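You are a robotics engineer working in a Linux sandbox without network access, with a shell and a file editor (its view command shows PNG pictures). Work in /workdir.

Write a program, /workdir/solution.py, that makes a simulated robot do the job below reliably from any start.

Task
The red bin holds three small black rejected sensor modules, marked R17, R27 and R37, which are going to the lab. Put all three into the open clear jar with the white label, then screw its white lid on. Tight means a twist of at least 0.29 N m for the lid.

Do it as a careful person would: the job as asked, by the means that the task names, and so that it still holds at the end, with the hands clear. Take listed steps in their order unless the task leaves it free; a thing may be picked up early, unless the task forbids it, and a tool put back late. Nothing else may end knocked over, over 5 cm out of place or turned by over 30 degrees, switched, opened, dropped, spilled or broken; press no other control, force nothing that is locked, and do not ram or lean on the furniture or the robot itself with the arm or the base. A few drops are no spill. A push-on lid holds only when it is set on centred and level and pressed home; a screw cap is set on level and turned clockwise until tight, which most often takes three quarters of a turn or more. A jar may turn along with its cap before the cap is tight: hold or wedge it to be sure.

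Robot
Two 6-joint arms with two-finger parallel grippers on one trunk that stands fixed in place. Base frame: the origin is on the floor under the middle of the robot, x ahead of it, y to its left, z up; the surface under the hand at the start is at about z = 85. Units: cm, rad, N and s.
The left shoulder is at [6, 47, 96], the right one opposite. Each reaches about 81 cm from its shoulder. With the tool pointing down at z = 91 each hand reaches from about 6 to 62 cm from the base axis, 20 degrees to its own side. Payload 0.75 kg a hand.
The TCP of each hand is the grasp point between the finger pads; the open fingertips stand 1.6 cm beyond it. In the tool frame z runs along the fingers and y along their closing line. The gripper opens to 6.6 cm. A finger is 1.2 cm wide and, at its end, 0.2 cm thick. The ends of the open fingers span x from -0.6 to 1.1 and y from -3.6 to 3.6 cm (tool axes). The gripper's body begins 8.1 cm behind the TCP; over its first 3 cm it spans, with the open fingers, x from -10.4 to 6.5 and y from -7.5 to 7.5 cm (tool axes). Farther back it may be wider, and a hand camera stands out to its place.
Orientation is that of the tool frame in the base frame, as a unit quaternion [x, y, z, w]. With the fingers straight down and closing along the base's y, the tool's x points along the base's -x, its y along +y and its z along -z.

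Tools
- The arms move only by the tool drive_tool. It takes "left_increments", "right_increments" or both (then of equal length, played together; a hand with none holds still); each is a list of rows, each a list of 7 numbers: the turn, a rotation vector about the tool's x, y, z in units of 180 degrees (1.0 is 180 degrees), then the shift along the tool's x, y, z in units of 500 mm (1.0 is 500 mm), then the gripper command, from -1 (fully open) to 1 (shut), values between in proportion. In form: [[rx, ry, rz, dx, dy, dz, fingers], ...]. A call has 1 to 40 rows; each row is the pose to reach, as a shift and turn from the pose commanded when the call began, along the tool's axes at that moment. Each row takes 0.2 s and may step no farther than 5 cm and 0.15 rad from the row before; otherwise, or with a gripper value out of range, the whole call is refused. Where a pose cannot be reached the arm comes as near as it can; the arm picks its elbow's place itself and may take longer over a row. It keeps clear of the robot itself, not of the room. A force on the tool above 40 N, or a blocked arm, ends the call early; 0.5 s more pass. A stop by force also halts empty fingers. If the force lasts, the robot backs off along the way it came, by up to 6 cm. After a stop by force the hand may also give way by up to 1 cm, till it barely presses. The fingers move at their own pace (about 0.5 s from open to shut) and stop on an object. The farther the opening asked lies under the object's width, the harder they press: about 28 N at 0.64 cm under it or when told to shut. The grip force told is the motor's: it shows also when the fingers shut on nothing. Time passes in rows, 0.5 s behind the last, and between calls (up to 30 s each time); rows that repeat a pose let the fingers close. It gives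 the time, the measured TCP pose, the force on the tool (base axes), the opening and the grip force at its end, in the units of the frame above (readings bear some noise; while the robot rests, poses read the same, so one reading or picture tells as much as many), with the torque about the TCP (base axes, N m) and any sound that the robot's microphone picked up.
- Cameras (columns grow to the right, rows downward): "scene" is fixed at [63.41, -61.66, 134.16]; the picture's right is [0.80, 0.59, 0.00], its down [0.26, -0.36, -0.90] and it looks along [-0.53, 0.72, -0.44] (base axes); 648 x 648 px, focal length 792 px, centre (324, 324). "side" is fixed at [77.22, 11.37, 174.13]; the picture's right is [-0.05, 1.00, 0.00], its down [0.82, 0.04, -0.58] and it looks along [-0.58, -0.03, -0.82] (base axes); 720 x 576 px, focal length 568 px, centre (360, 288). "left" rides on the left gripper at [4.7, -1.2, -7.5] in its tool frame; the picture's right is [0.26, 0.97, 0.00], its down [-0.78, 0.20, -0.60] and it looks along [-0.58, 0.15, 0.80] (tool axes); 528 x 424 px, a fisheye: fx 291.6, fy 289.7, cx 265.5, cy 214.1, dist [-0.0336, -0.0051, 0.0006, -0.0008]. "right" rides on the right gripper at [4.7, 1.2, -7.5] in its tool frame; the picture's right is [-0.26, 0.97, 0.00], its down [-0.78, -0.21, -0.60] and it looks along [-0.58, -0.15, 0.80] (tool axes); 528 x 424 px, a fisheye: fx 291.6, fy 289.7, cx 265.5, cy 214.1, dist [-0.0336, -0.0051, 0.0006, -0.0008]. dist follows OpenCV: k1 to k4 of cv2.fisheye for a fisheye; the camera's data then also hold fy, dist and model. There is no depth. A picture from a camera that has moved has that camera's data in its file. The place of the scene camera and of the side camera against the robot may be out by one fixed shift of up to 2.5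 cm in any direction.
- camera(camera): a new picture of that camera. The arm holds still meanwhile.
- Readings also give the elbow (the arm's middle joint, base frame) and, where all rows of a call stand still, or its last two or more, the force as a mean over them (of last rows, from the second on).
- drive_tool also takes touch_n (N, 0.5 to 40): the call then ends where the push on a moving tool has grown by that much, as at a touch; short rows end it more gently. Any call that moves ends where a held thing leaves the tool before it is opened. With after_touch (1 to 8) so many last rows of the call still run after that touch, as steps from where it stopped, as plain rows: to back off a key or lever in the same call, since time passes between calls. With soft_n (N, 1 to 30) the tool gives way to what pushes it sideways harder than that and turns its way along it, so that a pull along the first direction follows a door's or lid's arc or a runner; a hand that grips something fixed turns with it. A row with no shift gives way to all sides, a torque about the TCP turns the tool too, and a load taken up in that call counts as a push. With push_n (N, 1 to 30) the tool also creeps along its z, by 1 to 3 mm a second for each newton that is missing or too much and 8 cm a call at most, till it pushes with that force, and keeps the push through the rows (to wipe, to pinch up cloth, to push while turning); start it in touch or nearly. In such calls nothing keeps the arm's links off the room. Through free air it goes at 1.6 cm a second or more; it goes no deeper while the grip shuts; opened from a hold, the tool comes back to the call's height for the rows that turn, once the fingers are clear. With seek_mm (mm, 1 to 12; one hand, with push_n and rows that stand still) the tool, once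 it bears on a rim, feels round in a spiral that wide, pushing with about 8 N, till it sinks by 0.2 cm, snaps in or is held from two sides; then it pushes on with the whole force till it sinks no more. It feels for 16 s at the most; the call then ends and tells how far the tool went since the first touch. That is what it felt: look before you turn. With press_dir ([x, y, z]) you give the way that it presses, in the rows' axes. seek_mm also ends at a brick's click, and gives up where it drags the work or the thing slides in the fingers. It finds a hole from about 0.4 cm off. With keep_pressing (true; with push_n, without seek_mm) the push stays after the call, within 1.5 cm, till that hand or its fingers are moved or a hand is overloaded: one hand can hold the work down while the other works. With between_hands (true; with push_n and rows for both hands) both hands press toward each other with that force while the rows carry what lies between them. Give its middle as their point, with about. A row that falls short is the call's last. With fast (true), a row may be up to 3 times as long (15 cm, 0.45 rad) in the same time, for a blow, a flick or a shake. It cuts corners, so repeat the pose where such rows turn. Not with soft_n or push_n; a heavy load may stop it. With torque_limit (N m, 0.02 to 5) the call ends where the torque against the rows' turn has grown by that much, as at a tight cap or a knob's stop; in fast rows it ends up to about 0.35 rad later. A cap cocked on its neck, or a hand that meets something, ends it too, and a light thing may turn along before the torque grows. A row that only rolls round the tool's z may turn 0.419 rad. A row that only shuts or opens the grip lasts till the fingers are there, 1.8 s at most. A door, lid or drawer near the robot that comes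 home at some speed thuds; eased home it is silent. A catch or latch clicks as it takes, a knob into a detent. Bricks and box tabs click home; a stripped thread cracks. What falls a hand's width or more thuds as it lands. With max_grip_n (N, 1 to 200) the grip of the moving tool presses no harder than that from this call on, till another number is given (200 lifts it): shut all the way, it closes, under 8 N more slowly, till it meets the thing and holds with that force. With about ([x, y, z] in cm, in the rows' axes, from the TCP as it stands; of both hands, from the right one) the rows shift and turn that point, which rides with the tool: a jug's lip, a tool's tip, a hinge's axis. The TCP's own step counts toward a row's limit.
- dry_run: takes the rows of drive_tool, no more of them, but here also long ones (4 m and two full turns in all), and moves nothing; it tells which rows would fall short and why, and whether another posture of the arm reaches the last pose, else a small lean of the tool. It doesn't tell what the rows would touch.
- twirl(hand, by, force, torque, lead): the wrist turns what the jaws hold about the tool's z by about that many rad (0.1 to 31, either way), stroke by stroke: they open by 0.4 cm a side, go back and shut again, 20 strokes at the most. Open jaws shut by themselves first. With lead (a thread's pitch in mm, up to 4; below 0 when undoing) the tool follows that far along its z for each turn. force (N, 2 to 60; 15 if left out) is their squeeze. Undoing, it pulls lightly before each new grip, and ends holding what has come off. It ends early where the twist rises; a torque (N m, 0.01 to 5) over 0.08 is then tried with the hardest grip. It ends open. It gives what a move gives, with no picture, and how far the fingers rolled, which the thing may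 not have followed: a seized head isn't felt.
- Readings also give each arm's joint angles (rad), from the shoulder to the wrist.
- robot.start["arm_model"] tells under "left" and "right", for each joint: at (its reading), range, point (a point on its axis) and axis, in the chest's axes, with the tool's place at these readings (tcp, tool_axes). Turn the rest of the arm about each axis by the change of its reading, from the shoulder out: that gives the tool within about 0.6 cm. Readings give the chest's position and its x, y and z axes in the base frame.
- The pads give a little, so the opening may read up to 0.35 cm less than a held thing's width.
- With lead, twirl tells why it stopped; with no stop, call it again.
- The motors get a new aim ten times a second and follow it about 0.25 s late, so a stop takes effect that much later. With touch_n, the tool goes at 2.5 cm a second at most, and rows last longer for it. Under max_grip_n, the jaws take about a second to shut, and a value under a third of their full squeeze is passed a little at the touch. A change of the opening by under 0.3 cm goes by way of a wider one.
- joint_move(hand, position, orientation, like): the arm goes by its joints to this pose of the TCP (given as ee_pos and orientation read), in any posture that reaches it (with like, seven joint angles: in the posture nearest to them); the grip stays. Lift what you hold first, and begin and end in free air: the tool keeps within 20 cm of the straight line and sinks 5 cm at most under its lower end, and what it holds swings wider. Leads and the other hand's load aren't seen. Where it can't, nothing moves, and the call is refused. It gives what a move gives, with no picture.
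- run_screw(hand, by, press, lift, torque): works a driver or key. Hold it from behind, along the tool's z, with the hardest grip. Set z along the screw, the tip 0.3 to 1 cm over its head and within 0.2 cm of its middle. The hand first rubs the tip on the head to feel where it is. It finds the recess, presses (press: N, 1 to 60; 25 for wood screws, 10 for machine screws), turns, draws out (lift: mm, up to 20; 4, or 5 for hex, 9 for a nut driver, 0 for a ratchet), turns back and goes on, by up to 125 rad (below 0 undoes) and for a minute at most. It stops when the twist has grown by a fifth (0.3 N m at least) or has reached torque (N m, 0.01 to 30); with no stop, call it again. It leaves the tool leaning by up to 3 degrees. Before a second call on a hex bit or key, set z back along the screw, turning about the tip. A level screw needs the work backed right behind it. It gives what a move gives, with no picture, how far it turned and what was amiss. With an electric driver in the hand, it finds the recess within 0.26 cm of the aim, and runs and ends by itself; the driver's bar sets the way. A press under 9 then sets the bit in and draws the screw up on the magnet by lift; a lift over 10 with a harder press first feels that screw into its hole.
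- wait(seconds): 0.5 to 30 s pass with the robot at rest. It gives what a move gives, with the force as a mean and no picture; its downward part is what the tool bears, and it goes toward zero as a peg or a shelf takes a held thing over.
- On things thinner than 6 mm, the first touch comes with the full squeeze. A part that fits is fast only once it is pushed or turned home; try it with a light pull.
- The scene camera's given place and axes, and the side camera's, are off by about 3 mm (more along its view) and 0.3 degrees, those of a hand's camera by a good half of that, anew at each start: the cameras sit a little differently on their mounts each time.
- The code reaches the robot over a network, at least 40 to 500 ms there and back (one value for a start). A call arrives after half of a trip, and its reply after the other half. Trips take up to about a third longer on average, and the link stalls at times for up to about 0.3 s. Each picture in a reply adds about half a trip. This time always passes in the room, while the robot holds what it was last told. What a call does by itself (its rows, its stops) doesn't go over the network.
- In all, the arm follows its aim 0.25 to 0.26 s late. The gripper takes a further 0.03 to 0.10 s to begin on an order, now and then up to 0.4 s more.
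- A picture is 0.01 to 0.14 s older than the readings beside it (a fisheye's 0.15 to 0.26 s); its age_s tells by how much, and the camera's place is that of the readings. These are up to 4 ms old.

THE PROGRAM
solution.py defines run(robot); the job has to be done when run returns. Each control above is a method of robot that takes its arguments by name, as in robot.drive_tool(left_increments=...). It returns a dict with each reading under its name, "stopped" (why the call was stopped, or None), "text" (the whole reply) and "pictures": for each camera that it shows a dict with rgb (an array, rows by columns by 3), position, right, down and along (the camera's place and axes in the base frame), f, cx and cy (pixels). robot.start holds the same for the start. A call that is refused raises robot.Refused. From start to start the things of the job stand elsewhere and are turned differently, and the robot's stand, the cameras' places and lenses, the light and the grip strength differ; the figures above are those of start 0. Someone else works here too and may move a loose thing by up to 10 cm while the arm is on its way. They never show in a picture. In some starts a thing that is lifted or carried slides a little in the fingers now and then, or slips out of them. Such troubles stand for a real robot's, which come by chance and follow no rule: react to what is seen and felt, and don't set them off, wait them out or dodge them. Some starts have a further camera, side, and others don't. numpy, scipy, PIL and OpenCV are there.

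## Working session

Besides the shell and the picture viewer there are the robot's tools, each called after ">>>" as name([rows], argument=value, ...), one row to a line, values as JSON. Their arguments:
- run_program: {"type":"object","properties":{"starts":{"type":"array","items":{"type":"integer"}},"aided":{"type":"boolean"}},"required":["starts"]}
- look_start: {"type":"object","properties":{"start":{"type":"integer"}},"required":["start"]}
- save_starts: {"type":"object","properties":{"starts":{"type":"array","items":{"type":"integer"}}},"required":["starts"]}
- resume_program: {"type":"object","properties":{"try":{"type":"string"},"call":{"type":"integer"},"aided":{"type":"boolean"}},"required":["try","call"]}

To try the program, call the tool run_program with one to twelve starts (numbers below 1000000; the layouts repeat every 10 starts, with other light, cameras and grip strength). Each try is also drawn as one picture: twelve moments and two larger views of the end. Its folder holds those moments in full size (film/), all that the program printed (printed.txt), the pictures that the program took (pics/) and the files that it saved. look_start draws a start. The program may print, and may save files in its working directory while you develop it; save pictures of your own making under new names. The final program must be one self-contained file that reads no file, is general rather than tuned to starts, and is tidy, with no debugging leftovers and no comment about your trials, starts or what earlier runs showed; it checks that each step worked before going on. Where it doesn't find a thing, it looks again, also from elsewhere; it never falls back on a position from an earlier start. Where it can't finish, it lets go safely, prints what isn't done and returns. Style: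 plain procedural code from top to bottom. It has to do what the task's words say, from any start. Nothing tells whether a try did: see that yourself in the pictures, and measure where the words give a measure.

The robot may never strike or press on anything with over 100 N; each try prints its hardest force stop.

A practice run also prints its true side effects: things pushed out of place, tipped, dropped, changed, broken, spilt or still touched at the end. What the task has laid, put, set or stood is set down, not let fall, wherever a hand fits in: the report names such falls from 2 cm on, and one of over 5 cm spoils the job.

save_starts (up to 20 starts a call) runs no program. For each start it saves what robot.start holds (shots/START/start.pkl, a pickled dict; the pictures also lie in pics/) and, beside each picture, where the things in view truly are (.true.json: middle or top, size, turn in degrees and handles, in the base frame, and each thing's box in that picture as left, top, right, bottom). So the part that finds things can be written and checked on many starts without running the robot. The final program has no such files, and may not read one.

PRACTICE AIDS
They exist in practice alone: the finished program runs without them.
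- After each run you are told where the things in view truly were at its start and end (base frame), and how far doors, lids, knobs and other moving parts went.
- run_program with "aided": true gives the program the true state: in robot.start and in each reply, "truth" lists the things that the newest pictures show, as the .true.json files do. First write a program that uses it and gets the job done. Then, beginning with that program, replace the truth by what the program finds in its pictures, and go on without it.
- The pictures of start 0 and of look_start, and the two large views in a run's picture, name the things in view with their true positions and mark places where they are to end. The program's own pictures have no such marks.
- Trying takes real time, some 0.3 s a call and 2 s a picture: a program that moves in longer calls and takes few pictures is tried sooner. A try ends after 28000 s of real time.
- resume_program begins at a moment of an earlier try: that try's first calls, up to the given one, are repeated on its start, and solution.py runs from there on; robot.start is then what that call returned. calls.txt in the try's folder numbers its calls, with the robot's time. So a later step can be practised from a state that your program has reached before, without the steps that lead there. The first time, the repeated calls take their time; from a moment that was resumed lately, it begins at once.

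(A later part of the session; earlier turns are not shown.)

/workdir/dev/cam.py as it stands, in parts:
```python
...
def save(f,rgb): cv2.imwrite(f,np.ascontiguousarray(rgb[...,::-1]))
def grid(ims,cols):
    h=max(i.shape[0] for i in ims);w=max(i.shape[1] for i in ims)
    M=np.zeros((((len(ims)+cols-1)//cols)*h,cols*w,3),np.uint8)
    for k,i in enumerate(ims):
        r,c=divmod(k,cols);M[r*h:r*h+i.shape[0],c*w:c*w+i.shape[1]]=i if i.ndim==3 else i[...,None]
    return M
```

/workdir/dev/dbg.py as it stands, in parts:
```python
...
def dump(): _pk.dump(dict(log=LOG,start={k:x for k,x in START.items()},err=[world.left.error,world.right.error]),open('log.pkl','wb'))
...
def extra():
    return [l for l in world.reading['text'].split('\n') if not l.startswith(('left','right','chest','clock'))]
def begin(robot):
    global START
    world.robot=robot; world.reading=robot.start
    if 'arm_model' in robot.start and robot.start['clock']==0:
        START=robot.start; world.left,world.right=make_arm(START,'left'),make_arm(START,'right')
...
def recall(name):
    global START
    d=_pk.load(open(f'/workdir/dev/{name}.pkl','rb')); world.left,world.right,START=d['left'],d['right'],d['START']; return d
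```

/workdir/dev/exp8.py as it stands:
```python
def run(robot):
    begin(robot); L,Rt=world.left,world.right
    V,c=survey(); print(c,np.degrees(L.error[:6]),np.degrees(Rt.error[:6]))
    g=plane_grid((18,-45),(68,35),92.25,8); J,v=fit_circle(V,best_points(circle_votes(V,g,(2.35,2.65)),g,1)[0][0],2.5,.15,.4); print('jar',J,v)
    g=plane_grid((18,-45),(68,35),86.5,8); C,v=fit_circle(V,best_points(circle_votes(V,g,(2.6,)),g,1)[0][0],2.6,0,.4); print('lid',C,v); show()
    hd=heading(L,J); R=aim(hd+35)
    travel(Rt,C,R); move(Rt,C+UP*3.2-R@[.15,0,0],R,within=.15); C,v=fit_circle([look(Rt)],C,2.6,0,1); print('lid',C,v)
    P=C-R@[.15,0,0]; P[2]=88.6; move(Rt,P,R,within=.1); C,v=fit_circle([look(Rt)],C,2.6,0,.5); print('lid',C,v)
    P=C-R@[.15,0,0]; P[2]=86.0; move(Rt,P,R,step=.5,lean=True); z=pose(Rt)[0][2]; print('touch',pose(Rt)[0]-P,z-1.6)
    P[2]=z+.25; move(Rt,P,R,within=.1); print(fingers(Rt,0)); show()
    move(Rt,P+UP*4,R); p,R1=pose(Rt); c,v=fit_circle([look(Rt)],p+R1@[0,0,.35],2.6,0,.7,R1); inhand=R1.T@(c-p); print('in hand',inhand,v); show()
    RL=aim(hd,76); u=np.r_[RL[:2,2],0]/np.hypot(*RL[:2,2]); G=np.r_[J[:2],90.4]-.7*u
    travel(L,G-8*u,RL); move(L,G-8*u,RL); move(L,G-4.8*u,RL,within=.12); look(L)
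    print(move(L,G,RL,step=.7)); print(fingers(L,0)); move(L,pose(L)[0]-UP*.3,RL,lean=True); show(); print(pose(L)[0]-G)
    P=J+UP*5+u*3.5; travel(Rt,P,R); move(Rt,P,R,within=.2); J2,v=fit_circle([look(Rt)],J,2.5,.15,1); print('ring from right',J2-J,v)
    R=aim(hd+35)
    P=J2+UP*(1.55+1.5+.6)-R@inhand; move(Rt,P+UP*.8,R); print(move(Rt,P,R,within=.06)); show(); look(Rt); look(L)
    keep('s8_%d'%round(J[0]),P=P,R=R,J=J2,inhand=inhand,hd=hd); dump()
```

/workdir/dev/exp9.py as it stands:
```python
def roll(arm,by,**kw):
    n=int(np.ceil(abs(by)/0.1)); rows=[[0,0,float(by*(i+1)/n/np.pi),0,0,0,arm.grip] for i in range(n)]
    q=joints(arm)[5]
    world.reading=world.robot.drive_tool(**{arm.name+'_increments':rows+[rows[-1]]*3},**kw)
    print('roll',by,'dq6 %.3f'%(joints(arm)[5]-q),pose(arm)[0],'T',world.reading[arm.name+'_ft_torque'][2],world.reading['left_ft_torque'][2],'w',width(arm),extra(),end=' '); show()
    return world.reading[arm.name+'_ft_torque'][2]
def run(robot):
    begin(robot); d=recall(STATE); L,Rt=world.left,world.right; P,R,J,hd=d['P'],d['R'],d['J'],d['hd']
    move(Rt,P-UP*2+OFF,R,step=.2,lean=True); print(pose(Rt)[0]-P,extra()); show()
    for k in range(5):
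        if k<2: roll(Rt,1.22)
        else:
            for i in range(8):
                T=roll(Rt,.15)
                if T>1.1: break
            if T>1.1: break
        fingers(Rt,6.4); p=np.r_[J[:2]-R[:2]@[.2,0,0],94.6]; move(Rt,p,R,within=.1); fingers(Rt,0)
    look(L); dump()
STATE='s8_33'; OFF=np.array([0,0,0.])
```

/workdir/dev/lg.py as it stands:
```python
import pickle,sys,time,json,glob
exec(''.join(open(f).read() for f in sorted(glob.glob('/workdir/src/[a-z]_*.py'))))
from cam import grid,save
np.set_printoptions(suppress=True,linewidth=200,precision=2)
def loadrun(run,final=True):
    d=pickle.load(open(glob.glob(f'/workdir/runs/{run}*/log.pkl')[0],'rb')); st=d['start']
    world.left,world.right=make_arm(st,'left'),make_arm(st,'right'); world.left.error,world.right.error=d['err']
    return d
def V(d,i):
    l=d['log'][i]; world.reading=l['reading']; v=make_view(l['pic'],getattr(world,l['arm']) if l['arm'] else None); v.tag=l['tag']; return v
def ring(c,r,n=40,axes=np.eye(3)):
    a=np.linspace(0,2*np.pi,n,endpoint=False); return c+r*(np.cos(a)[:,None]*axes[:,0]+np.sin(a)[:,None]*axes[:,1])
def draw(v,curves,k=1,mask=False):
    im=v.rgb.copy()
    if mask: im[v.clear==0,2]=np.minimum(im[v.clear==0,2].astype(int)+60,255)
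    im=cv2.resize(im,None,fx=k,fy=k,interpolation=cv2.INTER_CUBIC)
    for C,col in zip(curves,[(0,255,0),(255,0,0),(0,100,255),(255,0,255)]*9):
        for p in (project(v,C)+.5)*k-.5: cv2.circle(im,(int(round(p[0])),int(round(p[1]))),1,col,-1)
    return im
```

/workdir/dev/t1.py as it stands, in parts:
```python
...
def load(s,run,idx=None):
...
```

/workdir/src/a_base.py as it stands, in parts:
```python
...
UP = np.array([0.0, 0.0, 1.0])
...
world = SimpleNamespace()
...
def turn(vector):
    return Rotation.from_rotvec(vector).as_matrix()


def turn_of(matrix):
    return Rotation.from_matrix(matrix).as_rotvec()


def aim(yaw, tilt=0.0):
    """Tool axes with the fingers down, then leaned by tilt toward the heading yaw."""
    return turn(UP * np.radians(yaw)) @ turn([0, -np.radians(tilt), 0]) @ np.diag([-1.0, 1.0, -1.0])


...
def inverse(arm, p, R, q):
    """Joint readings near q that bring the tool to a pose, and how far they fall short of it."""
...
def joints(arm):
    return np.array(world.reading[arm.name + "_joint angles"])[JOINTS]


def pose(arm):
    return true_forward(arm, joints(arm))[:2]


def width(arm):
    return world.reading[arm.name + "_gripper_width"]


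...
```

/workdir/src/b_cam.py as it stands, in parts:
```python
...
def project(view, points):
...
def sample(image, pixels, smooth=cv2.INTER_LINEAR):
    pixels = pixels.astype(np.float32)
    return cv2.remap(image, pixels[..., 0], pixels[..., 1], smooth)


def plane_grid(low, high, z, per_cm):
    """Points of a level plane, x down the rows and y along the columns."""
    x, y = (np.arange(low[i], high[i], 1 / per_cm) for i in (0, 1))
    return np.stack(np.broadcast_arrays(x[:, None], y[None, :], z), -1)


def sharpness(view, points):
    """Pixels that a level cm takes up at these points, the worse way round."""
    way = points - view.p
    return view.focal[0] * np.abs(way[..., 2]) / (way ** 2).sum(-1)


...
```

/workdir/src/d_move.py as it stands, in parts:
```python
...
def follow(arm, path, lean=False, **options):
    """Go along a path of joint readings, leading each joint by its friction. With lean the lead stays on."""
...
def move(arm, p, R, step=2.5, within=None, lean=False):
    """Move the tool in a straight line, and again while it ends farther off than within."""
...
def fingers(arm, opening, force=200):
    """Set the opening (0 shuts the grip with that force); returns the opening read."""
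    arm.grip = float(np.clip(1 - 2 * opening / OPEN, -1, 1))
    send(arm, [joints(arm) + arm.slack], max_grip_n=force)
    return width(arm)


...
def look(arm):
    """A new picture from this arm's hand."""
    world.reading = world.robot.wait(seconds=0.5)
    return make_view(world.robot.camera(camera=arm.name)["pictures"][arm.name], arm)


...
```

```bash
cd /workdir; head -14 runs/013_start17/printed.txt | cut -c1-260; cd dev; cat > c2.py <<'EOF'
from lg import *
d=loadrun('012'); J=np.array([32.6,-9.38,92.3]); ims=[]
for i in range(14,18):
    v=V(d,i); ims.append(draw(v,[ring(J,2.5)],1)); print(i,v.arm.name,pose(v.arm)[0],world.reading['clock'])
fs=sorted(glob.glob('/workdir/runs/013*/pics/*side.png'))
for f in fs[:2]:
    c=json.load(open(f[:-3]+'json')); im=cv2.imread(f)[...,::-1]
    R=np.stack([c['right'],c['down'],c['along']],1); Y=(np.array([32,-9,96.])-c['position'])@R; u,v=(Y[:2]/Y[2]*c['f']+[c['cx'],c['cy']]).astype(int)
    ims.append(cv2.resize(cv2.copyMakeBorder(im,200,200,200,200,0)[v+115:v+285,u+95:u+305],None,fx=2.5,fy=2.5,interpolation=cv2.INTER_CUBIC))
save('m1.png',grid(ims,3))
EOF
python c2.py
```

```text
[ 0.1   0.22 -0.45] []
   TRUTH  noz[32.9, -9.4, 89.4]/1/0 lid[32.9, -9.1, 94.6]/-90/2
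roll 1.22 dq6 1.216 [33.39 -9.85 95.51] T 0.14 -0.05 w 5.11 []    TRUTH  noz[32.9, -9.4, 89.4]/1/0 lid[33.8, -9.3, 94.5]/-160/1
roll 1.22 dq6 1.173 [31.88 -8.88 94.58] T 0.71 -0.79 w 4.45 []    TRUTH  noz[32.1, -8.2, 89.5]/-49/2 lid[44.3, -13.3, 85.7]/-106/180
roll 0.15 dq6 0.103 [33.02 -9.65 94.73] T 0.68 -0.55 w 4.44 []    TRUTH  noz[32.0, -8.3, 89.5]/-50/4 lid[44.3, -13.3, 85.7]/-106/180
roll 0.15 dq6 0.185 [33.18 -9.99 94.73] T 0.21 -0.05 w 4.09 []    TRUTH  noz[32.1, -8.2, 89.5]/-49/3 lid[44.3, -13.3, 85.7]/-106/180
roll 0.15 dq6 0.161 [ 33.42 -10.2   94.73] T -0.05 0.11 w 3.67 []    TRUTH  noz[32.4, -8.0, 89.4]/-49/1 lid[44.3, -13.3, 85.7]/-106/180
roll 0.15 dq6 0.133 [ 33.37 -10.34  94.73] T 0.17 -0.04 w 3.33 []    TRUTH  noz[32.5, -7.9, 89.4]/-49/1 lid[44.3, -13.3, 85.7]/-106/180
roll 0.15 dq6 0.162 [ 33.53 -10.6   94.73] T 0.03 0.12 w 2.4 []    TRUTH  noz[33.0, -7.7, 89.5]/-48/2 lid[44.3, -13.3, 85.7]/-106/180
roll 0.15 dq6 0.005 [ 33.63 -10.69  94.84] T -0.09 0.09 w 0.0 ['stopped in row 2 (right hand): the held thing left the tool; the commanded pose is now the measured one']    TRUTH  noz[33.1, -7.5, 89.5]/-49/4 lid[44.3, -13.3, 85.7]/-106/180
roll 0.15 dq6 0.138 [ 33.63 -10.69  94.84] T 0.03 0.04 w 0.0 []    TRUTH  noz[33.1, -7.5, 89.5]/-49/4 lid[44.3, -13.3, 85.7]/-106/180
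roll 0.15 dq6 0.150 [ 33.63 -10.69  94.84] T 0.01 -0.08 w 0.0 []    TRUTH  noz[33.2, -7.5, 89.5]/-49/4 lid[44.3, -13.3, 85.7]/-106/180
roll 0.15 dq6 0.113 [32.43 -9.3  94.73] T 0.53 -0.4 w 4.42 []    TRUTH  noz[31.7, -8.2, 89.6]/-51/4 lid[44.3, -13.3, 85.7]/-106/180
roll 0.15 dq6 0.136 [32.52 -9.44 94.67] T 0.67 -0.53 w 4.43 []    TRUTH  noz[31.8, -8.2, 89.6]/-51/4 lid[44.3, -13.3, 85.7]/-106/180
14 left [30.29 -4.38 90.34] 196.0
15 right [ 33.98 -12.59  97.29] 209.8
16 right [32.68 -9.73 96.03] 221.1
17 left [32.32 -9.01 90.15] 222.5
```

View /workdir/dev/m1.png

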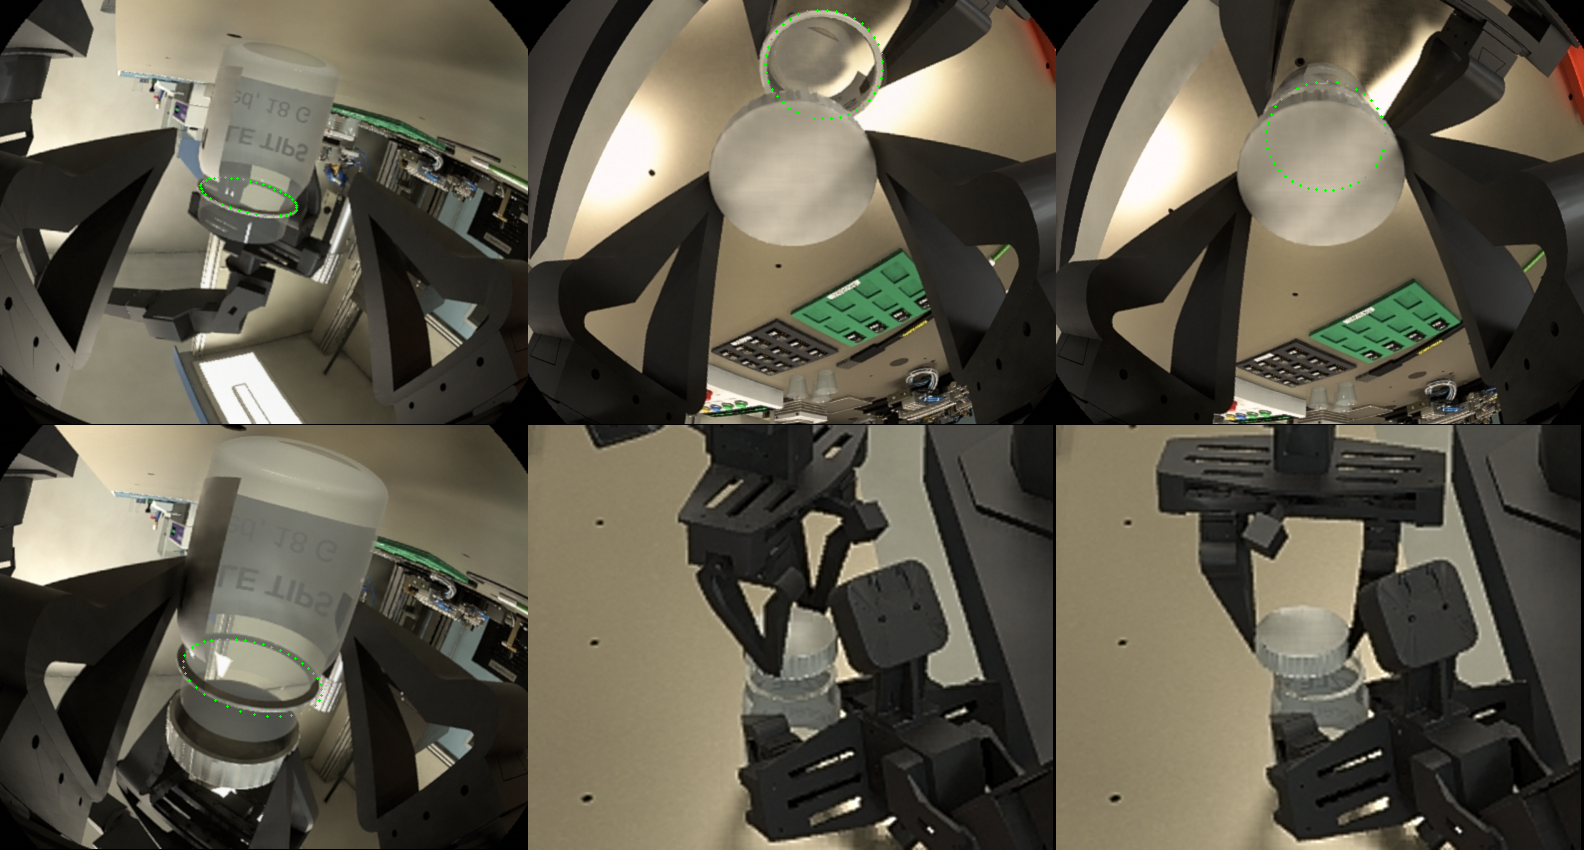

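```bash
cd /workdir; sed -i 's/G=np.r_\[J\[:2\],90.4\]-.7\*u/G=np.r_[J[:2],90.4]-.2*u/; s/move(L,pose(L)\[0\]-UP\*.3,RL,lean=True); //' dev/exp8.py; python - <<'EOF'
s=open('/workdir/dev/exp8.py').read()
s=s.replace("hd=hd); dump()","hd=hd); dump()\n    trials(P,R,inhand)")
s+='''
def rel():
    T=world.robot.camera(camera='side')['truth']; g=lambda n:[t for t in T if t['name']==n][0]
    return np.array(g('lid')['centre'])-g('nozzle tip jar')['centre'],g('lid')['tilt'],g('nozzle tip jar')['centre']
def trials(P,R,inhand):
    Rt=world.right
    for off in OFFS:
        move(Rt,P,R,within=.05); r=rel()[0]; P=P-np.r_[r[:2],r[2]-5.6]; o=np.r_[off,0]
        move(Rt,P+o,R,within=.05); r0=rel()[0]
        move(Rt,P+o-UP*.6,R,step=.2); r1=rel()[0]
        move(Rt,P+o-UP*1.3,R,step=.2,lean=True); print('off',off,r0,r1,*rel(),pose(Rt)[0]-P)
        move(Rt,P+o+UP*.2,R,step=.4)
OFFS=[(0,0),(.1,0),(-.1,0),(0,.1),(0,-.1),(.2,0),(-.2,0),(0,.2),(0,-.2),(.3,0),(0,-.3)]
'''
open('/workdir/dev/exp8.py','w').write(s)
EOF
dev/mk exp8
```

```text
(no output)
```

>>> run_program(starts=[17], aided=true)

```text
start 17: the program ran to its end; ended at 449 s after 263 calls; force stops 0; side effects: tip jar was pushed out of place; tip jar/cap is still touched; picture: runs/014_start17/film.png
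truly, at the start (base frame, cm): rejected sensor module middle [42.9, 21.4, 85.7], turned -90.0 degrees; nozzle tip jar middle [32.9, -9.1, 89.4], turned 0.0 degrees; rejected sensor module middle [43.0, 17.4, 85.7], turned -90.0 degrees; rejected sensor module middle [43.1, 13.4, 85.7], turned -90.0 degrees; lid middle [40.0, -19.0, 85.7], turned -90.0 degrees; red reject bin middle [43.0, 16.8, 87.5], turned -90.0 degrees; hex key middle [55.0, -7.2, 85.2], turned -70.0 degrees; green module tray middle [57.8, -22.2, 85.4], turned -90.0 degrees; sensor module middle [61.8, -16.8, 85.7], turned -90.0 degrees; sensor module middle [53.8, -34.3, 85.7], turned -90.0 degrees; foam swab middle [61.3, -3.5, 85.4], turned -75.0 degrees; sensor module middle [61.8, -20.4, 85.7], turned -90.0 degrees
truly, at the end (base frame, cm): rejected sensor module middle [42.9, 21.4, 85.7], turned -90.0 degrees; nozzle tip jar middle [40.8, -10.3, 104.4], turned -6.0 degrees; rejected sensor module middle [43.0, 17.4, 85.7], turned -90.0 degrees; rejected sensor module middle [43.1, 13.4, 85.7], turned -90.0 degrees; lid middle [40.8, -10.3, 108.7], turned -90.0 degrees; hex key middle [55.0, -7.2, 85.2], turned -70.0 degrees; red reject bin middle [43.0, 16.8, 87.5], turned -90.0 degrees; green module tray middle [57.8, -22.2, 85.4], turned -90.0 degrees; foam swab middle [61.3, -3.5, 85.4], turned -75.0 degrees; sensor module middle [61.8, -16.8, 85.7], turned -90.0 degrees; sensor module middle [61.8, -20.4, 85.7], turned -90.0 degrees; sensor module middle [61.8, -24.0, 85.7], turned -90.0 degrees; sensor module middle [53.8, -34.3, 85.7], turned -90.0 degrees; sensor module middle [61.8, -27.6, 85.7], turned -90.0 degrees; sensor module middle [57.8, -34.3, 85.7], turned -90.0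 degrees; sensor module middle [53.8, -37.9, 85.7], turned -90.0 degrees
truly, parts that move: red main switch turns from 0 (shut) to 90 (open) degrees: 90 at the start, 90 to 90 on the way, 90 at the end; top drawer slides from 0 (shut) to 380 (open) mm: 0 at the start, 0 to 0 on the way, 0 at the end
[ 20 185 147 240 207 195  87  75 133 194  58] [-0.11 -0.3   0.55  1.19 -1.04  1.45] [ 0.79  0.1   0.14 -3.25  1.42 -1.39]
jar [32.58 -9.33 92.34] 0.5672469662325416
lid [ 39.64 -19.3   86.47] 0.6103309478969254
   TRUTH  noz[32.9, -9.1, 89.4]/0/0 lid[40.0, -19.0, 85.7]/-90/0
lid [ 39.65 -19.24  86.45] 0.5997922420501709
lid [ 39.64 -19.19  86.48] 0.6223545074462891
touch [0.08 0.06 0.5 ] 84.90275733276921
5.1
   TRUTH  noz[32.9, -9.1, 89.4]/0/0 lid[40.0, -19.0, 85.8]/-90/1
in hand [0.05 0.13 0.19] 0.5177149918614602
   TRUTH  noz[32.9, -9.1, 89.4]/0/0 lid[40.0, -19.0, 89.9]/-90/1
0.13017443718763655
0.01
   TRUTH  noz[41.2, -9.7, 89.4]/-6/0 lid[40.0, -18.9, 90.1]/-90/1
[-0.08  0.04 -0.  ]
ring from right [-0.91  0.54  1.01] 0.03580852780701979
0.02238907970870313
   TRUTH  noz[41.2, -9.7, 89.4]/-6/0 lid[32.0, -8.6, 96.3]/-90/1
off (0, 0) [-0.1 -0.3  5.4] [-0.1  0.   5. ] [-0.1  0.   4.3] 0 [41.3, -9.7, 89.4] [ 0.05  0.09 -1.19]
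off (0.1, 0) [0.  0.  4.3] [0.  0.1 4.3] [0.  0.1 4.3] 1 [41.2, -9.8, 90.4] [ 0.09 -0.02 -1.43]
off (-0.1, 0) [0.  0.1 4.3] [0.  0.  4.3] [0.  0.1 4.3] 1 [41.1, -9.8, 91.5] [-0.08  0.01 -1.69]
off (0, 0.1) [0.  0.  4.3] [0.  0.  4.3] [0.  0.  4.3] 0 [41.2, -9.5, 93.6] [ 0.08  0.27 -0.85]
off (0, -0.1) [0.  0.  4.3] [0.  0.1 4.3] [0.  0.1 4.3] 1 [41.1, -10.0, 94.3] [ 0.03 -0.12 -1.47]
off (0.2, 0) [0.  0.  4.3] [0.1 0.  4.3] [0.  0.  4.3] 0 [41.4, -9.7, 95.8] [ 0.28  0.15 -1.31]
off (-0.2, 0) [0.  0.  4.3] [0.  0.  4.3] [0.  0.  4.3] 1 [40.9, -9.9, 97.0] [-0.17 -0.1  -1.29]
off (0, 0.2) [0.  0.  4.3] [0.  0.  4.3] [0.  0.  4.3] 1 [41.2, -9.6, 98.4] [ 0.01  0.3  -1.18]
off (0, -0.2) [0.  0.1 4.3] [-0.1  0.   4.3] [0.  0.  4.3] 0 [41.2, -10.0, 99.9] [ 0.01 -0.17 -1.04]
off (0.3, 0) [0.  0.  4.3] [0.  0.  4.3] [0.  0.  4.3] 0 [41.3, -9.8, 100.9] [ 0.29  0.03 -1.27]
off (0, -0.3) [0.1 0.  4.3] [0.  0.  4.3] [0.  0.  4.3] 0 [40.9, -10.1, 102.5] [-0.05 -0.31 -1.03]
```

```bash
cd /workdir; cat > dev/exp10.py <<'EOF'
def rel():
    T=world.robot.camera(camera='side')['truth']; g=lambda n:[t for t in T if t['name']==n][0]
    return np.array(g('lid')['centre'])-g('nozzle tip jar')['centre'],g('lid')['tilt'],g('nozzle tip jar')['centre']
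def run(robot):
    begin(robot); d=recall('s8_33'); L,Rt=world.left,world.right; R=d['R']; P=pose(Rt)[0]; L.grip=Rt.grip=1.0
    move(L,pose(L)[0]+UP*.05,pose(L)[1])
    for off in OFFS:
        move(Rt,P,R,within=.05); r=rel()[0]; P=pose(Rt)[0]-np.r_[r[:2],r[2]-5.5]; o=np.r_[off,0]
        move(Rt,P+o,R,within=.05); r0=rel()[0]
        move(Rt,P+o-UP*.85,R,step=.15,lean=True); r=rel(); print('off',off,r0,*r,pose(Rt)[0]-P)
        move(Rt,P+o+UP*.2,R,step=.4)
        if rel()[0][2]<5: break
OFFS=[(0,0),(.1,0),(-.1,0),(0,.1),(0,-.1),(.2,0),(-.2,0),(0,.2),(0,-.2),(.3,0),(0,-.3),(-.3,0),(0,.3)]
EOF
dev/mk exp10
```

```text
(no output)
```

>>> resume_program(try="012_start17", call=90, aided=true)

```text
start 17: the program ran to its end; ended at 446 s after 181 calls; force stops 0; side effects: tip jar is still touched; tip jar/cap is still touched; picture: runs/015_start17/film.png
truly, at the start (base frame, cm): rejected sensor module middle [42.9, 21.4, 85.7], turned -90.0 degrees; nozzle tip jar middle [32.9, -9.1, 89.4], turned 0.0 degrees; rejected sensor module middle [43.0, 17.4, 85.7], turned -90.0 degrees; rejected sensor module middle [43.1, 13.4, 85.7], turned -90.0 degrees; lid middle [40.0, -19.0, 85.7], turned -90.0 degrees; red reject bin middle [43.0, 16.8, 87.5], turned -90.0 degrees; hex key middle [55.0, -7.2, 85.2], turned -70.0 degrees; green module tray middle [57.8, -22.2, 85.4], turned -90.0 degrees; sensor module middle [61.8, -16.8, 85.7], turned -90.0 degrees; sensor module middle [53.8, -34.3, 85.7], turned -90.0 degrees; foam swab middle [61.3, -3.5, 85.4], turned -75.0 degrees; sensor module middle [61.8, -20.4, 85.7], turned -90.0 degrees
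truly, at the end (base frame, cm): rejected sensor module middle [42.9, 21.4, 85.7], turned -90.0 degrees; nozzle tip jar middle [33.0, -9.4, 89.4], turned 1.0 degrees; rejected sensor module middle [43.0, 17.4, 85.7], turned -90.0 degrees; rejected sensor module middle [43.1, 13.4, 85.7], turned -90.0 degrees; lid middle [33.2, -9.1, 95.1], turned -89.0 degrees; hex key middle [55.0, -7.2, 85.2], turned -70.0 degrees; red reject bin middle [43.0, 16.8, 87.5], turned -90.0 degrees; green module tray middle [57.8, -22.2, 85.4], turned -90.0 degrees; foam swab middle [61.3, -3.5, 85.4], turned -75.0 degrees; sensor module middle [61.8, -16.8, 85.7], turned -90.0 degrees; sensor module middle [61.8, -20.4, 85.7], turned -90.0 degrees; sensor module middle [61.8, -24.0, 85.7], turned -90.0 degrees; sensor module middle [53.8, -34.3, 85.7], turned -90.0 degrees; sensor module middle [61.8, -27.6, 85.7], turned -90.0 degrees; sensor module middle [57.8, -34.3, 85.7], turned -90.0 degrees; sensor module middle [53.8, -37.9, 85.7], turned -90.0 degrees
off (0, 0) [ 0.1 -0.1  5.4] [0.1 0.  5.1] 0 [32.9, -9.4, 89.4] [ 0.01  0.09 -0.28]
off (0.1, 0) [0.1 0.  5.5] [0.3 0.  5.1] 0 [32.9, -9.4, 89.4] [ 0.28  0.03 -0.42]
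off (-0.1, 0) [0.  0.  5.6] [0.  0.2 5.1] 0 [32.9, -9.4, 89.4] [-0.01  0.22 -0.39]
off (0, 0.1) [0.  0.1 5.4] [0.  0.1 4.6] 0 [33.0, -9.4, 89.4] [-0.    0.05 -0.79]
off (0, -0.1) [ 0.  -0.2  5.4] [-0.1  0.   4.8] 0 [33.0, -9.4, 89.4] [-0.07  0.01 -0.64]
off (0.2, 0) [ 0.1 -0.1  5.6] [0.2 0.2 5.1] 0 [33.0, -9.4, 89.4] [ 0.31  0.18 -0.41]
off (-0.2, 0) [-0.3  0.   5.4] [-0.1  0.1  5.1] 1 [33.0, -9.4, 89.4] [-0.06  0.11 -0.43]
off (0, 0.2) [-0.1  0.2  5.5] [0.  0.3 5.1] 1 [33.0, -9.4, 89.4] [ 0.03  0.27 -0.34]
off (0, -0.2) [-0.1 -0.1  5.6] [-0.1 -0.1  4.8] 1 [33.0, -9.4, 89.4] [-0.01 -0.1  -0.72]
off (0.3, 0) [0.1 0.  5.6] [0.3 0.2 5.1] 0 [33.0, -9.4, 89.4] [ 0.4   0.11 -0.48]
off (0, -0.3) [ 0.1 -0.4  5.5] [ 0.1 -0.3  5.1] 0 [33.0, -9.4, 89.4] [ 0.14 -0.26 -0.49]
off (-0.3, 0) [-0.4  0.   5.6] [-0.2  0.1  5.1] 0 [33.0, -9.4, 89.4] [-0.2   0.09 -0.41]
off (0, 0.3) [-0.1  0.4  5.5] [0.  0.5 5.1] 0 [33.0, -9.4, 89.4] [-0.07  0.4  -0.4 ]
```

```bash
cd /workdir; cat > dev/exp11.py <<'EOF'
def rel():
    T=world.robot.camera(camera='side')['truth']; g=lambda n:[t for t in T if t['name']==n][0]
    return np.array(g('lid')['centre'])-g('nozzle tip jar')['centre'],g('lid')['tilt'],g('nozzle tip jar')['centre']
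def trace(arm,way,lean=True):
    p0,R0=pose(arm); path=[joints(arm)]
    for p,R,n in way:
        w=turn_of(R@R0.T)
        for s in np.arange(1,n+1)/n: path.append(inverse(arm,p0+(p-p0)*s,turn(w*s)@R0,path[-1])[0])
        p0,R0=p,R
    return follow(arm,path[1:],lean)
def run(robot):
    begin(robot); d=recall('s8_33'); L,Rt=world.left,world.right; R=aim(d['hd']); P=pose(Rt)[0]; L.grip=Rt.grip=1.0
    move(L,pose(L)[0]+UP*.05,pose(L)[1]); b=np.array([.15,.1,1.85]); D=-R[:,1]; th=np.radians(10); Rk=turn(np.cross(UP,D)*th)@R; print(D)
    for off in OFFS:
        move(Rt,P,R,within=.05); r=rel()[0]; P=pose(Rt)[0]-np.r_[r[:2],r[2]-5.9]; o=np.r_[off,0]
        top=P+R@b-UP*.75+o
        move(Rt,top+.6*D+UP*.8-Rk@b,Rk,within=.08); r0=rel()
        trace(Rt,[(top+.6*D-UP*.55-Rk@b,Rk,7),(top-.35*D-UP*.65-Rk@b,Rk,8),(top-.2*D-UP*.65-R@b,R,12)]); r=rel()
        print('off',off,r0[0],'->',*r,pose(Rt)[0]+R@b-top)
        move(Rt,P+o+UP*.2,R,step=.4)
        if rel()[0][2]<5: break
OFFS=[(.3,0),(0,-.3),(-.3,0),(0,.3),(.3,.3),(-.3,.3),(.3,-.3),(-.3,-.3),(0,0)]
EOF
dev/mk exp11
```

```text
(no output)
```

>>> resume_program(try="012_start17", call=90, aided=true)

```text
start 17: the program ran to its end; ended at 419 s after 124 calls; force stops 0; side effects: tip jar is still touched; tip jar/cap is still touched; picture: runs/016_start17/film.png
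truly, at the start (base frame, cm): rejected sensor module middle [42.9, 21.4, 85.7], turned -90.0 degrees; nozzle tip jar middle [32.9, -9.1, 89.4], turned 0.0 degrees; rejected sensor module middle [43.0, 17.4, 85.7], turned -90.0 degrees; rejected sensor module middle [43.1, 13.4, 85.7], turned -90.0 degrees; lid middle [40.0, -19.0, 85.7], turned -90.0 degrees; red reject bin middle [43.0, 16.8, 87.5], turned -90.0 degrees; hex key middle [55.0, -7.2, 85.2], turned -70.0 degrees; green module tray middle [57.8, -22.2, 85.4], turned -90.0 degrees; sensor module middle [61.8, -16.8, 85.7], turned -90.0 degrees; sensor module middle [53.8, -34.3, 85.7], turned -90.0 degrees; foam swab middle [61.3, -3.5, 85.4], turned -75.0 degrees; sensor module middle [61.8, -20.4, 85.7], turned -90.0 degrees
truly, at the end (base frame, cm): rejected sensor module middle [42.9, 21.4, 85.7], turned -90.0 degrees; nozzle tip jar middle [33.1, -9.3, 89.4], turned 1.0 degrees; rejected sensor module middle [43.0, 17.4, 85.7], turned -90.0 degrees; rejected sensor module middle [43.1, 13.4, 85.7], turned -90.0 degrees; lid middle [33.0, -9.4, 95.4], turned -119.0 degrees; hex key middle [55.0, -7.2, 85.2], turned -70.0 degrees; red reject bin middle [43.0, 16.8, 87.5], turned -90.0 degrees; green module tray middle [57.8, -22.2, 85.4], turned -90.0 degrees; foam swab middle [61.3, -3.5, 85.4], turned -75.0 degrees; sensor module middle [61.8, -16.8, 85.7], turned -90.0 degrees; sensor module middle [61.8, -20.4, 85.7], turned -90.0 degrees; sensor module middle [61.8, -24.0, 85.7], turned -90.0 degrees; sensor module middle [53.8, -34.3, 85.7], turned -90.0 degrees; sensor module middle [61.8, -27.6, 85.7], turned -90.0 degrees; sensor module middle [57.8, -34.3, 85.7], turned -90.0 degrees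; sensor module middle [53.8, -37.9, 85.7], turned -90.0 degrees
[-0.9  -0.43 -0.  ]
off (0.3, 0) [-0.3 -0.3  6.1] -> [0.  0.  4.3] 1 [33.2, -9.3, 89.4] [ 0.    0.19 -0.91]
off (0, -0.3) [-0.7 -0.7  5.9] -> [0.  0.  4.3] 0 [33.0, -9.4, 89.4] [-0.18  0.47 -0.85]
off (-0.3, 0) [-0.9 -0.4  5.9] -> [-0.4 -0.2  5.1] 1 [33.4, -9.2, 89.4] [ 0.34  0.06 -0.02]
off (0, 0.3) [-0.5 -0.1  5.8] -> [0.  0.1 4.3] 2 [33.5, -9.1, 89.5] [ 0.13  0.03 -0.75]
off (0.3, 0.3) [-0.2 -0.1  5.9] -> [0.  0.2 4.5] 2 [33.4, -9.2, 89.4] [-0.19  0.04 -0.72]
off (-0.3, 0.3) [-1.   0.   5.9] -> [-0.1  0.2  5. ] 3 [33.4, -9.2, 89.4] [ 0.32 -0.06 -0.1 ]
off (0.3, -0.3) [-0.4 -0.7  5.9] -> [0.  0.  4.4] 1 [33.2, -9.3, 89.4] [-0.19  0.34 -0.68]
off (-0.3, -0.3) [-1.  -0.6  5.6] -> [ 0.  -0.1  4.8] 1 [33.0, -9.4, 89.4] [ 0.15  0.18 -0.5 ]
off (0, 0) [-0.7 -0.4  5.8] -> [ 0.  -0.1  4.5] 1 [33.1, -9.3, 89.4] [ 0.13  0.04 -0.56]
```

```bash
cd /workdir; sed -i 's/th=np.radians(10)/th=np.radians(12)/; s/(top-.35\*D-UP\*.65-Rk@b,Rk,8),(top-.2\*D-UP\*.65-R@b,R,12)/(top-.9*D-UP*.6-Rk@b,Rk,10),(top-.6*D-UP*.7-R@b,R,12),(top-.1*D-UP*1.1-R@b,R,4)/; s/(0,0)\]/(0,0),(.5,0),(-.5,0),(0,.5),(0,-.5)]/' dev/exp11.py; dev/mk exp11
```

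```text
(no output)
```

>>> resume_program(try="012_start17", call=90, aided=true)

```text
start 17: the program ran to its end; ended at 511 s after 170 calls; force stops 0; side effects: tip jar is still touched; tip jar/cap is still touched; picture: runs/017_start17/film.png
truly, at the start (base frame, cm): rejected sensor module middle [42.9, 21.4, 85.7], turned -90.0 degrees; nozzle tip jar middle [32.9, -9.1, 89.4], turned 0.0 degrees; rejected sensor module middle [43.0, 17.4, 85.7], turned -90.0 degrees; rejected sensor module middle [43.1, 13.4, 85.7], turned -90.0 degrees; lid middle [40.0, -19.0, 85.7], turned -90.0 degrees; red reject bin middle [43.0, 16.8, 87.5], turned -90.0 degrees; hex key middle [55.0, -7.2, 85.2], turned -70.0 degrees; green module tray middle [57.8, -22.2, 85.4], turned -90.0 degrees; sensor module middle [61.8, -16.8, 85.7], turned -90.0 degrees; sensor module middle [53.8, -34.3, 85.7], turned -90.0 degrees; foam swab middle [61.3, -3.5, 85.4], turned -75.0 degrees; sensor module middle [61.8, -20.4, 85.7], turned -90.0 degrees
truly, at the end (base frame, cm): rejected sensor module middle [42.9, 21.4, 85.7], turned -90.0 degrees; nozzle tip jar middle [33.0, -9.1, 89.4], turned 4.0 degrees; rejected sensor module middle [43.0, 17.4, 85.7], turned -90.0 degrees; rejected sensor module middle [43.1, 13.4, 85.7], turned -90.0 degrees; lid middle [33.1, -9.4, 95.6], turned -117.0 degrees; hex key middle [55.0, -7.2, 85.2], turned -70.0 degrees; red reject bin middle [43.0, 16.8, 87.5], turned -90.0 degrees; green module tray middle [57.8, -22.2, 85.4], turned -90.0 degrees; foam swab middle [61.3, -3.5, 85.4], turned -75.0 degrees; sensor module middle [61.8, -16.8, 85.7], turned -90.0 degrees; sensor module middle [61.8, -20.4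, 85.7], turned -90.0 degrees; sensor module middle [61.8, -24.0, 85.7], turned -90.0 degrees; sensor module middle [53.8, -34.3, 85.7], turned -90.0 degrees; sensor module middle [61.8, -27.6, 85.7], turned -90.0 degrees; sensor module middle [57.8, -34.3, 85.7], turned -90.0 degrees; sensor module middle [53.8, -37.9, 85.7], turned -90.0 degrees
[-0.9  -0.43 -0.  ]
off (0.3, 0) [-0.5 -0.5  5.8] -> [ 0.1 -0.1  4.4] 0 [33.3, -9.2, 89.4] [ 0.09  0.19 -0.73]
off (0, -0.3) [-0.8 -0.8  5.9] -> [0.  0.  4.3] 0 [33.2, -9.3, 89.4] [ 0.02  0.3  -0.95]
off (-0.3, 0) [-1.1 -0.2  6. ] -> [-0.1  0.   4.3] 0 [33.2, -9.3, 89.4] [ 0.4   0.12 -0.88]
off (0, 0.3) [-0.7  0.   5.9] -> [0.  0.1 4.3] 1 [33.2, -9.2, 89.4] [ 0.32  0.02 -0.79]
off (0.3, 0.3) [-0.5  0.1  6. ] -> [0.  0.1 4.3] 2 [33.5, -8.9, 89.5] [ 0.17  0.18 -0.87]
off (-0.3, 0.3) [-1.1 -0.1  5.8] -> [-0.1  0.2  4.3] 2 [33.0, -9.2, 89.5] [ 0.25 -0.07 -0.83]
off (0.3, -0.3) [-0.4 -0.7  5.8] -> [0.1 0.  4.3] 1 [33.0, -9.2, 89.4] [-0.01  0.37 -0.86]
off (-0.3, -0.3) [-1.1 -0.8  6. ] -> [0.  0.  4.3] 1 [32.8, -9.3, 89.4] [ 0.2   0.23 -0.86]
off (0, 0) [-0.7 -0.5  5.8] -> [ 0.  -0.1  4.3] 1 [32.9, -9.2, 89.4] [ 0.1   0.11 -0.8 ]
off (0.5, 0) [-0.3 -0.4  5.8] -> [0.1 0.  4.3] 1 [33.5, -8.8, 89.4] [ 0.27  0.32 -0.72]
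off (-0.5, 0) [-1.2 -0.4  6. ] -> [-0.2  0.1  5.1] 0 [33.1, -9.0, 89.4] [ 0.39  0.16 -0.12]
off (0, 0.5) [-0.8  0.1  5.9] -> [-0.3  0.6  5.1] 3 [33.4, -8.9, 89.4] [ 0.06  0.31 -0.14]
off (0, -0.5) [-0.6 -0.8  5.9] -> [0.  0.  4.4] 3 [33.2, -9.0, 89.4] [-0.01  0.41 -0.8 ]
```

```bash
cd /workdir; python - <<'EOF'
s=open('/workdir/dev/exp11.py').read()
s=s[:s.index('def run')]+'''
def roll(arm,by,**kw):
    n=int(np.ceil(abs(by)/0.1)); rows=[[0,0,float(by*(i+1)/n/np.pi),0,0,0,arm.grip] for i in range(n)]
    q=joints(arm)[5]
    world.reading=world.robot.drive_tool(**{arm.name+'_increments':rows+[rows[-1]]*3},**kw)
    T=world.robot.camera(camera='side')['truth']; g=lambda n:[t for t in T if t['name']==n][0]; l,j=g('lid'),g('nozzle tip jar')
    print('%.2f %.3f'%(by,joints(arm)[5]-q),pose(arm)[0],'T',world.reading[arm.name+'_ft_torque'][2],world.reading['left_ft_torque'][2],'w',width(arm),extra() or '',j['centre'],j['yaw'],j['tilt'],l['centre'][2],l['yaw'])
    return world.reading[arm.name+'_ft_torque'][2]
def run(robot):
    begin(robot); d=recall('s8_33'); L,Rt=world.left,world.right; hd=d['hd']; R=aim(hd); P=pose(Rt)[0]; L.grip=Rt.grip=1.0
    move(L,pose(L)[0]+UP*.05,pose(L)[1]); b=np.array([.15,.1,1.85]); D=-R[:,1]; th=np.radians(12); Rk=turn(np.cross(UP,D)*th)@R
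    move(Rt,P,R,within=.05); r=rel()[0]; P=pose(Rt)[0]-np.r_[r[:2],r[2]-5.9]
    top=P+R@b-UP*.75
    move(Rt,top+.6*D+UP*.8-Rk@b,Rk,within=.08)
    trace(Rt,[(top+.6*D-UP*.55-Rk@b,Rk,7),(top-.9*D-UP*.6-Rk@b,Rk,10),(top-.6*D-UP*.7-R@b,R,12),(top-.1*D-UP*1.1-R@b,R,4)]); print(rel())
    C=pose(Rt)[0]+R@b; roll(Rt,.6); R=aim(hd+35)
    for k in range(6):
        fingers(Rt,6.4); p=np.r_[C[:2]-R[:2]@[.2,0,0],94.8]; move(Rt,p,R,within=.1); fingers(Rt,0)
        if k<2: roll(Rt,1.22)
        else:
            for i in range(10):
                T=roll(Rt,.12)
                if T>1.3: break
            if T>1.3 or k==3: break
    look(L); dump()
'''
open('/workdir/dev/exp12.py','w').write(s)
EOF
dev/mk exp12
```

```text
(no output)
```

>>> resume_program(try="012_start17", call=90, aided=true)

```text
start 17: the program ran to its end; ended at 335 s after 83 calls; force stops 0; side effects: tip jar is still touched; tip jar/cap is still touched; picture: runs/018_start17/film.png
truly, at the start (base frame, cm): rejected sensor module middle [42.9, 21.4, 85.7], turned -90.0 degrees; nozzle tip jar middle [32.9, -9.1, 89.4], turned 0.0 degrees; rejected sensor module middle [43.0, 17.4, 85.7], turned -90.0 degrees; rejected sensor module middle [43.1, 13.4, 85.7], turned -90.0 degrees; lid middle [40.0, -19.0, 85.7], turned -90.0 degrees; red reject bin middle [43.0, 16.8, 87.5], turned -90.0 degrees; hex key middle [55.0, -7.2, 85.2], turned -70.0 degrees; green module tray middle [57.8, -22.2, 85.4], turned -90.0 degrees; sensor module middle [61.8, -16.8, 85.7], turned -90.0 degrees; sensor module middle [53.8, -34.3, 85.7], turned -90.0 degrees; foam swab middle [61.3, -3.5, 85.4], turned -75.0 degrees; sensor module middle [61.8, -20.4, 85.7], turned -90.0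 degrees
truly, at the end (base frame, cm): rejected sensor module middle [42.9, 21.4, 85.7], turned -90.0 degrees; nozzle tip jar middle [32.8, -8.7, 89.4], turned -23.0 degrees; rejected sensor module middle [43.0, 17.4, 85.7], turned -90.0 degrees; rejected sensor module middle [43.1, 13.4, 85.7], turned -90.0 degrees; lid middle [32.9, -8.7, 93.4], turned -74.0 degrees; hex key middle [55.0, -7.2, 85.2], turned -70.0 degrees; red reject bin middle [43.0, 16.8, 87.5], turned -90.0 degrees; green module tray middle [57.8, -22.2, 85.4], turned -90.0 degrees; foam swab middle [61.3, -3.5, 85.4], turned -75.0 degrees; sensor module middle [61.8, -16.8, 85.7], turned -90.0 degrees; sensor module middle [61.8, -20.4, 85.7], turned -90.0 degrees; sensor module middle [61.8, -24.0, 85.7], turned -90.0 degrees; sensor module middle [53.8, -34.3, 85.7], turned -90.0 degrees; sensor module middle [61.8, -27.6, 85.7], turned -90.0 degrees; sensor module middle [57.8, -34.3, 85.7], turned -90.0 degrees; sensor module middle [53.8, -37.9, 85.7], turned -90.0 degrees
(array([-0.1,  0. ,  4.3]), 0, [33.2, -9.3, 89.4])
0.60 0.602 [32.8  -9.81 94.64] T 0.08 -0.03 w 5.11  [33.2, -9.3, 89.4] 1.0 0 93.7 -159.0
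1.22 1.215 [33.14 -9.73 94.71] T 0.11 -0.01 w 5.05  [33.5, -9.2, 89.4] 2.0 1 93.6 132.0
1.22 1.213 [33.06 -9.74 94.8 ] T 0.13 0.02 w 5.08  [33.4, -9.2, 89.5] 2.0 1 93.6 60.0
0.12 0.112 [33.1  -9.74 94.83] T 0.14 0.04 w 5.15  [33.1, -9.3, 89.4] 1.0 1 93.5 53.0
0.12 0.117 [33.1  -9.74 94.83] T 0.08 -0.05 w 5.15  [33.2, -9.3, 89.4] 1.0 1 93.5 47.0
0.12 0.117 [33.1  -9.8  94.83] T 0.01 -0.07 w 5.15  [33.2, -9.3, 89.4] 1.0 1 93.5 40.0
0.12 0.125 [33.1  -9.8  94.83] T 0.1 -0.07 w 5.15  [33.2, -9.3, 89.4] 1.0 1 93.5 33.0
0.12 0.121 [33.1  -9.8  94.83] T 0.03 -0.1 w 5.15  [33.3, -9.3, 89.4] 2.0 1 93.5 26.0
0.12 0.115 [33.13 -9.82 94.83] T 0.08 -0.06 w 5.15  [33.3, -9.2, 89.4] 2.0 1 93.5 19.0
0.12 0.126 [33.07 -9.78 94.83] T 0.07 -0.05 w 5.15  [33.3, -9.2, 89.5] 2.0 1 93.5 12.0
0.12 0.118 [33.1  -9.74 94.89] T 0.02 -0.09 w 5.15  [33.3, -9.2, 89.5] 2.0 1 93.5 5.0
0.12 0.119 [33.1  -9.74 94.89] T 0.11 -0.09 w 5.15  [33.4, -9.2, 89.5] 2.0 1 93.5 -1.0
0.12 0.124 [33.06 -9.78 94.83] T 0.06 -0.01 w 5.15  [33.4, -9.2, 89.5] 2.0 1 93.5 -8.0
0.12 0.108 [33.06 -9.76 94.83] T 0.13 0.01 w 5.14  [33.1, -9.3, 89.4] 1.0 0 93.4 -15.0
0.12 0.118 [33.06 -9.76 94.83] T 0.17 -0.03 w 5.14  [33.1, -9.3, 89.4] 1.0 0 93.4 -22.0
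0.12 0.105 [33.06 -9.77 94.83] T 0.26 -0.13 w 5.14  [33.2, -9.3, 89.4] 1.0 0 93.4 -28.0
0.12 0.114 [33.06 -9.77 94.83] T 0.45 -0.26 w 5.14  [33.2, -9.3, 89.4] 1.0 0 93.4 -35.0
0.12 0.113 [33.04 -9.79 94.8 ] T 0.57 -0.37 w 5.14  [33.2, -9.3, 89.4] 1.0 0 93.4 -41.0
0.12 0.120 [33.02 -9.77 94.8 ] T 0.59 -0.43 w 5.14  [33.2, -9.3, 89.4] 1.0 1 93.4 -48.0
0.12 0.098 [32.87 -9.67 94.8 ] T 0.89 -0.71 w 5.14  [33.1, -9.1, 89.4] -3.0 1 93.4 -53.0
0.12 0.145 [32.64 -9.36 94.8 ] T 0.61 -0.46 w 5.14  [32.9, -8.8, 89.4] -11.0 0 93.4 -61.0
0.12 0.107 [32.59 -9.33 94.8 ] T 0.74 -0.58 w 5.14  [32.8, -8.7, 89.4] -17.0 0 93.4 -67.0
0.12 0.115 [32.55 -9.3  94.8 ] T 0.88 -0.65 w 5.14  [32.9, -8.7, 89.4] -23.0 0 93.4 -74.0
```

```bash
cd /workdir/dev; cat > c3.py <<'EOF'
from lg import *
d=loadrun('012'); VV=[V(d,i) for i in range(11)]
g=plane_grid((14,-45),(72,40),85,8)
A=np.array([sample(v.rgb,project(v,g)) for v in VV[1:]],float); M=np.array([sample(v.clear,project(v,g),cv2.INTER_NEAREST)*(sharpness(v,g)>2.5) for v in VV[1:]])
A[M==0]=np.nan
import warnings; warnings.simplefilter('ignore')
mos=np.nan_to_num(np.nanmedian(A,0)).astype(np.uint8)
ims=[mos]
g=plane_grid((34,2),(52,30),85.75,24)
ims+= [sample(VV[i].rgb,project(VV[i],g)) for i in (6,7,8)]
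save('m1.png',grid(ims,2))
EOF
python c3.py
```

```text
(no output)
```

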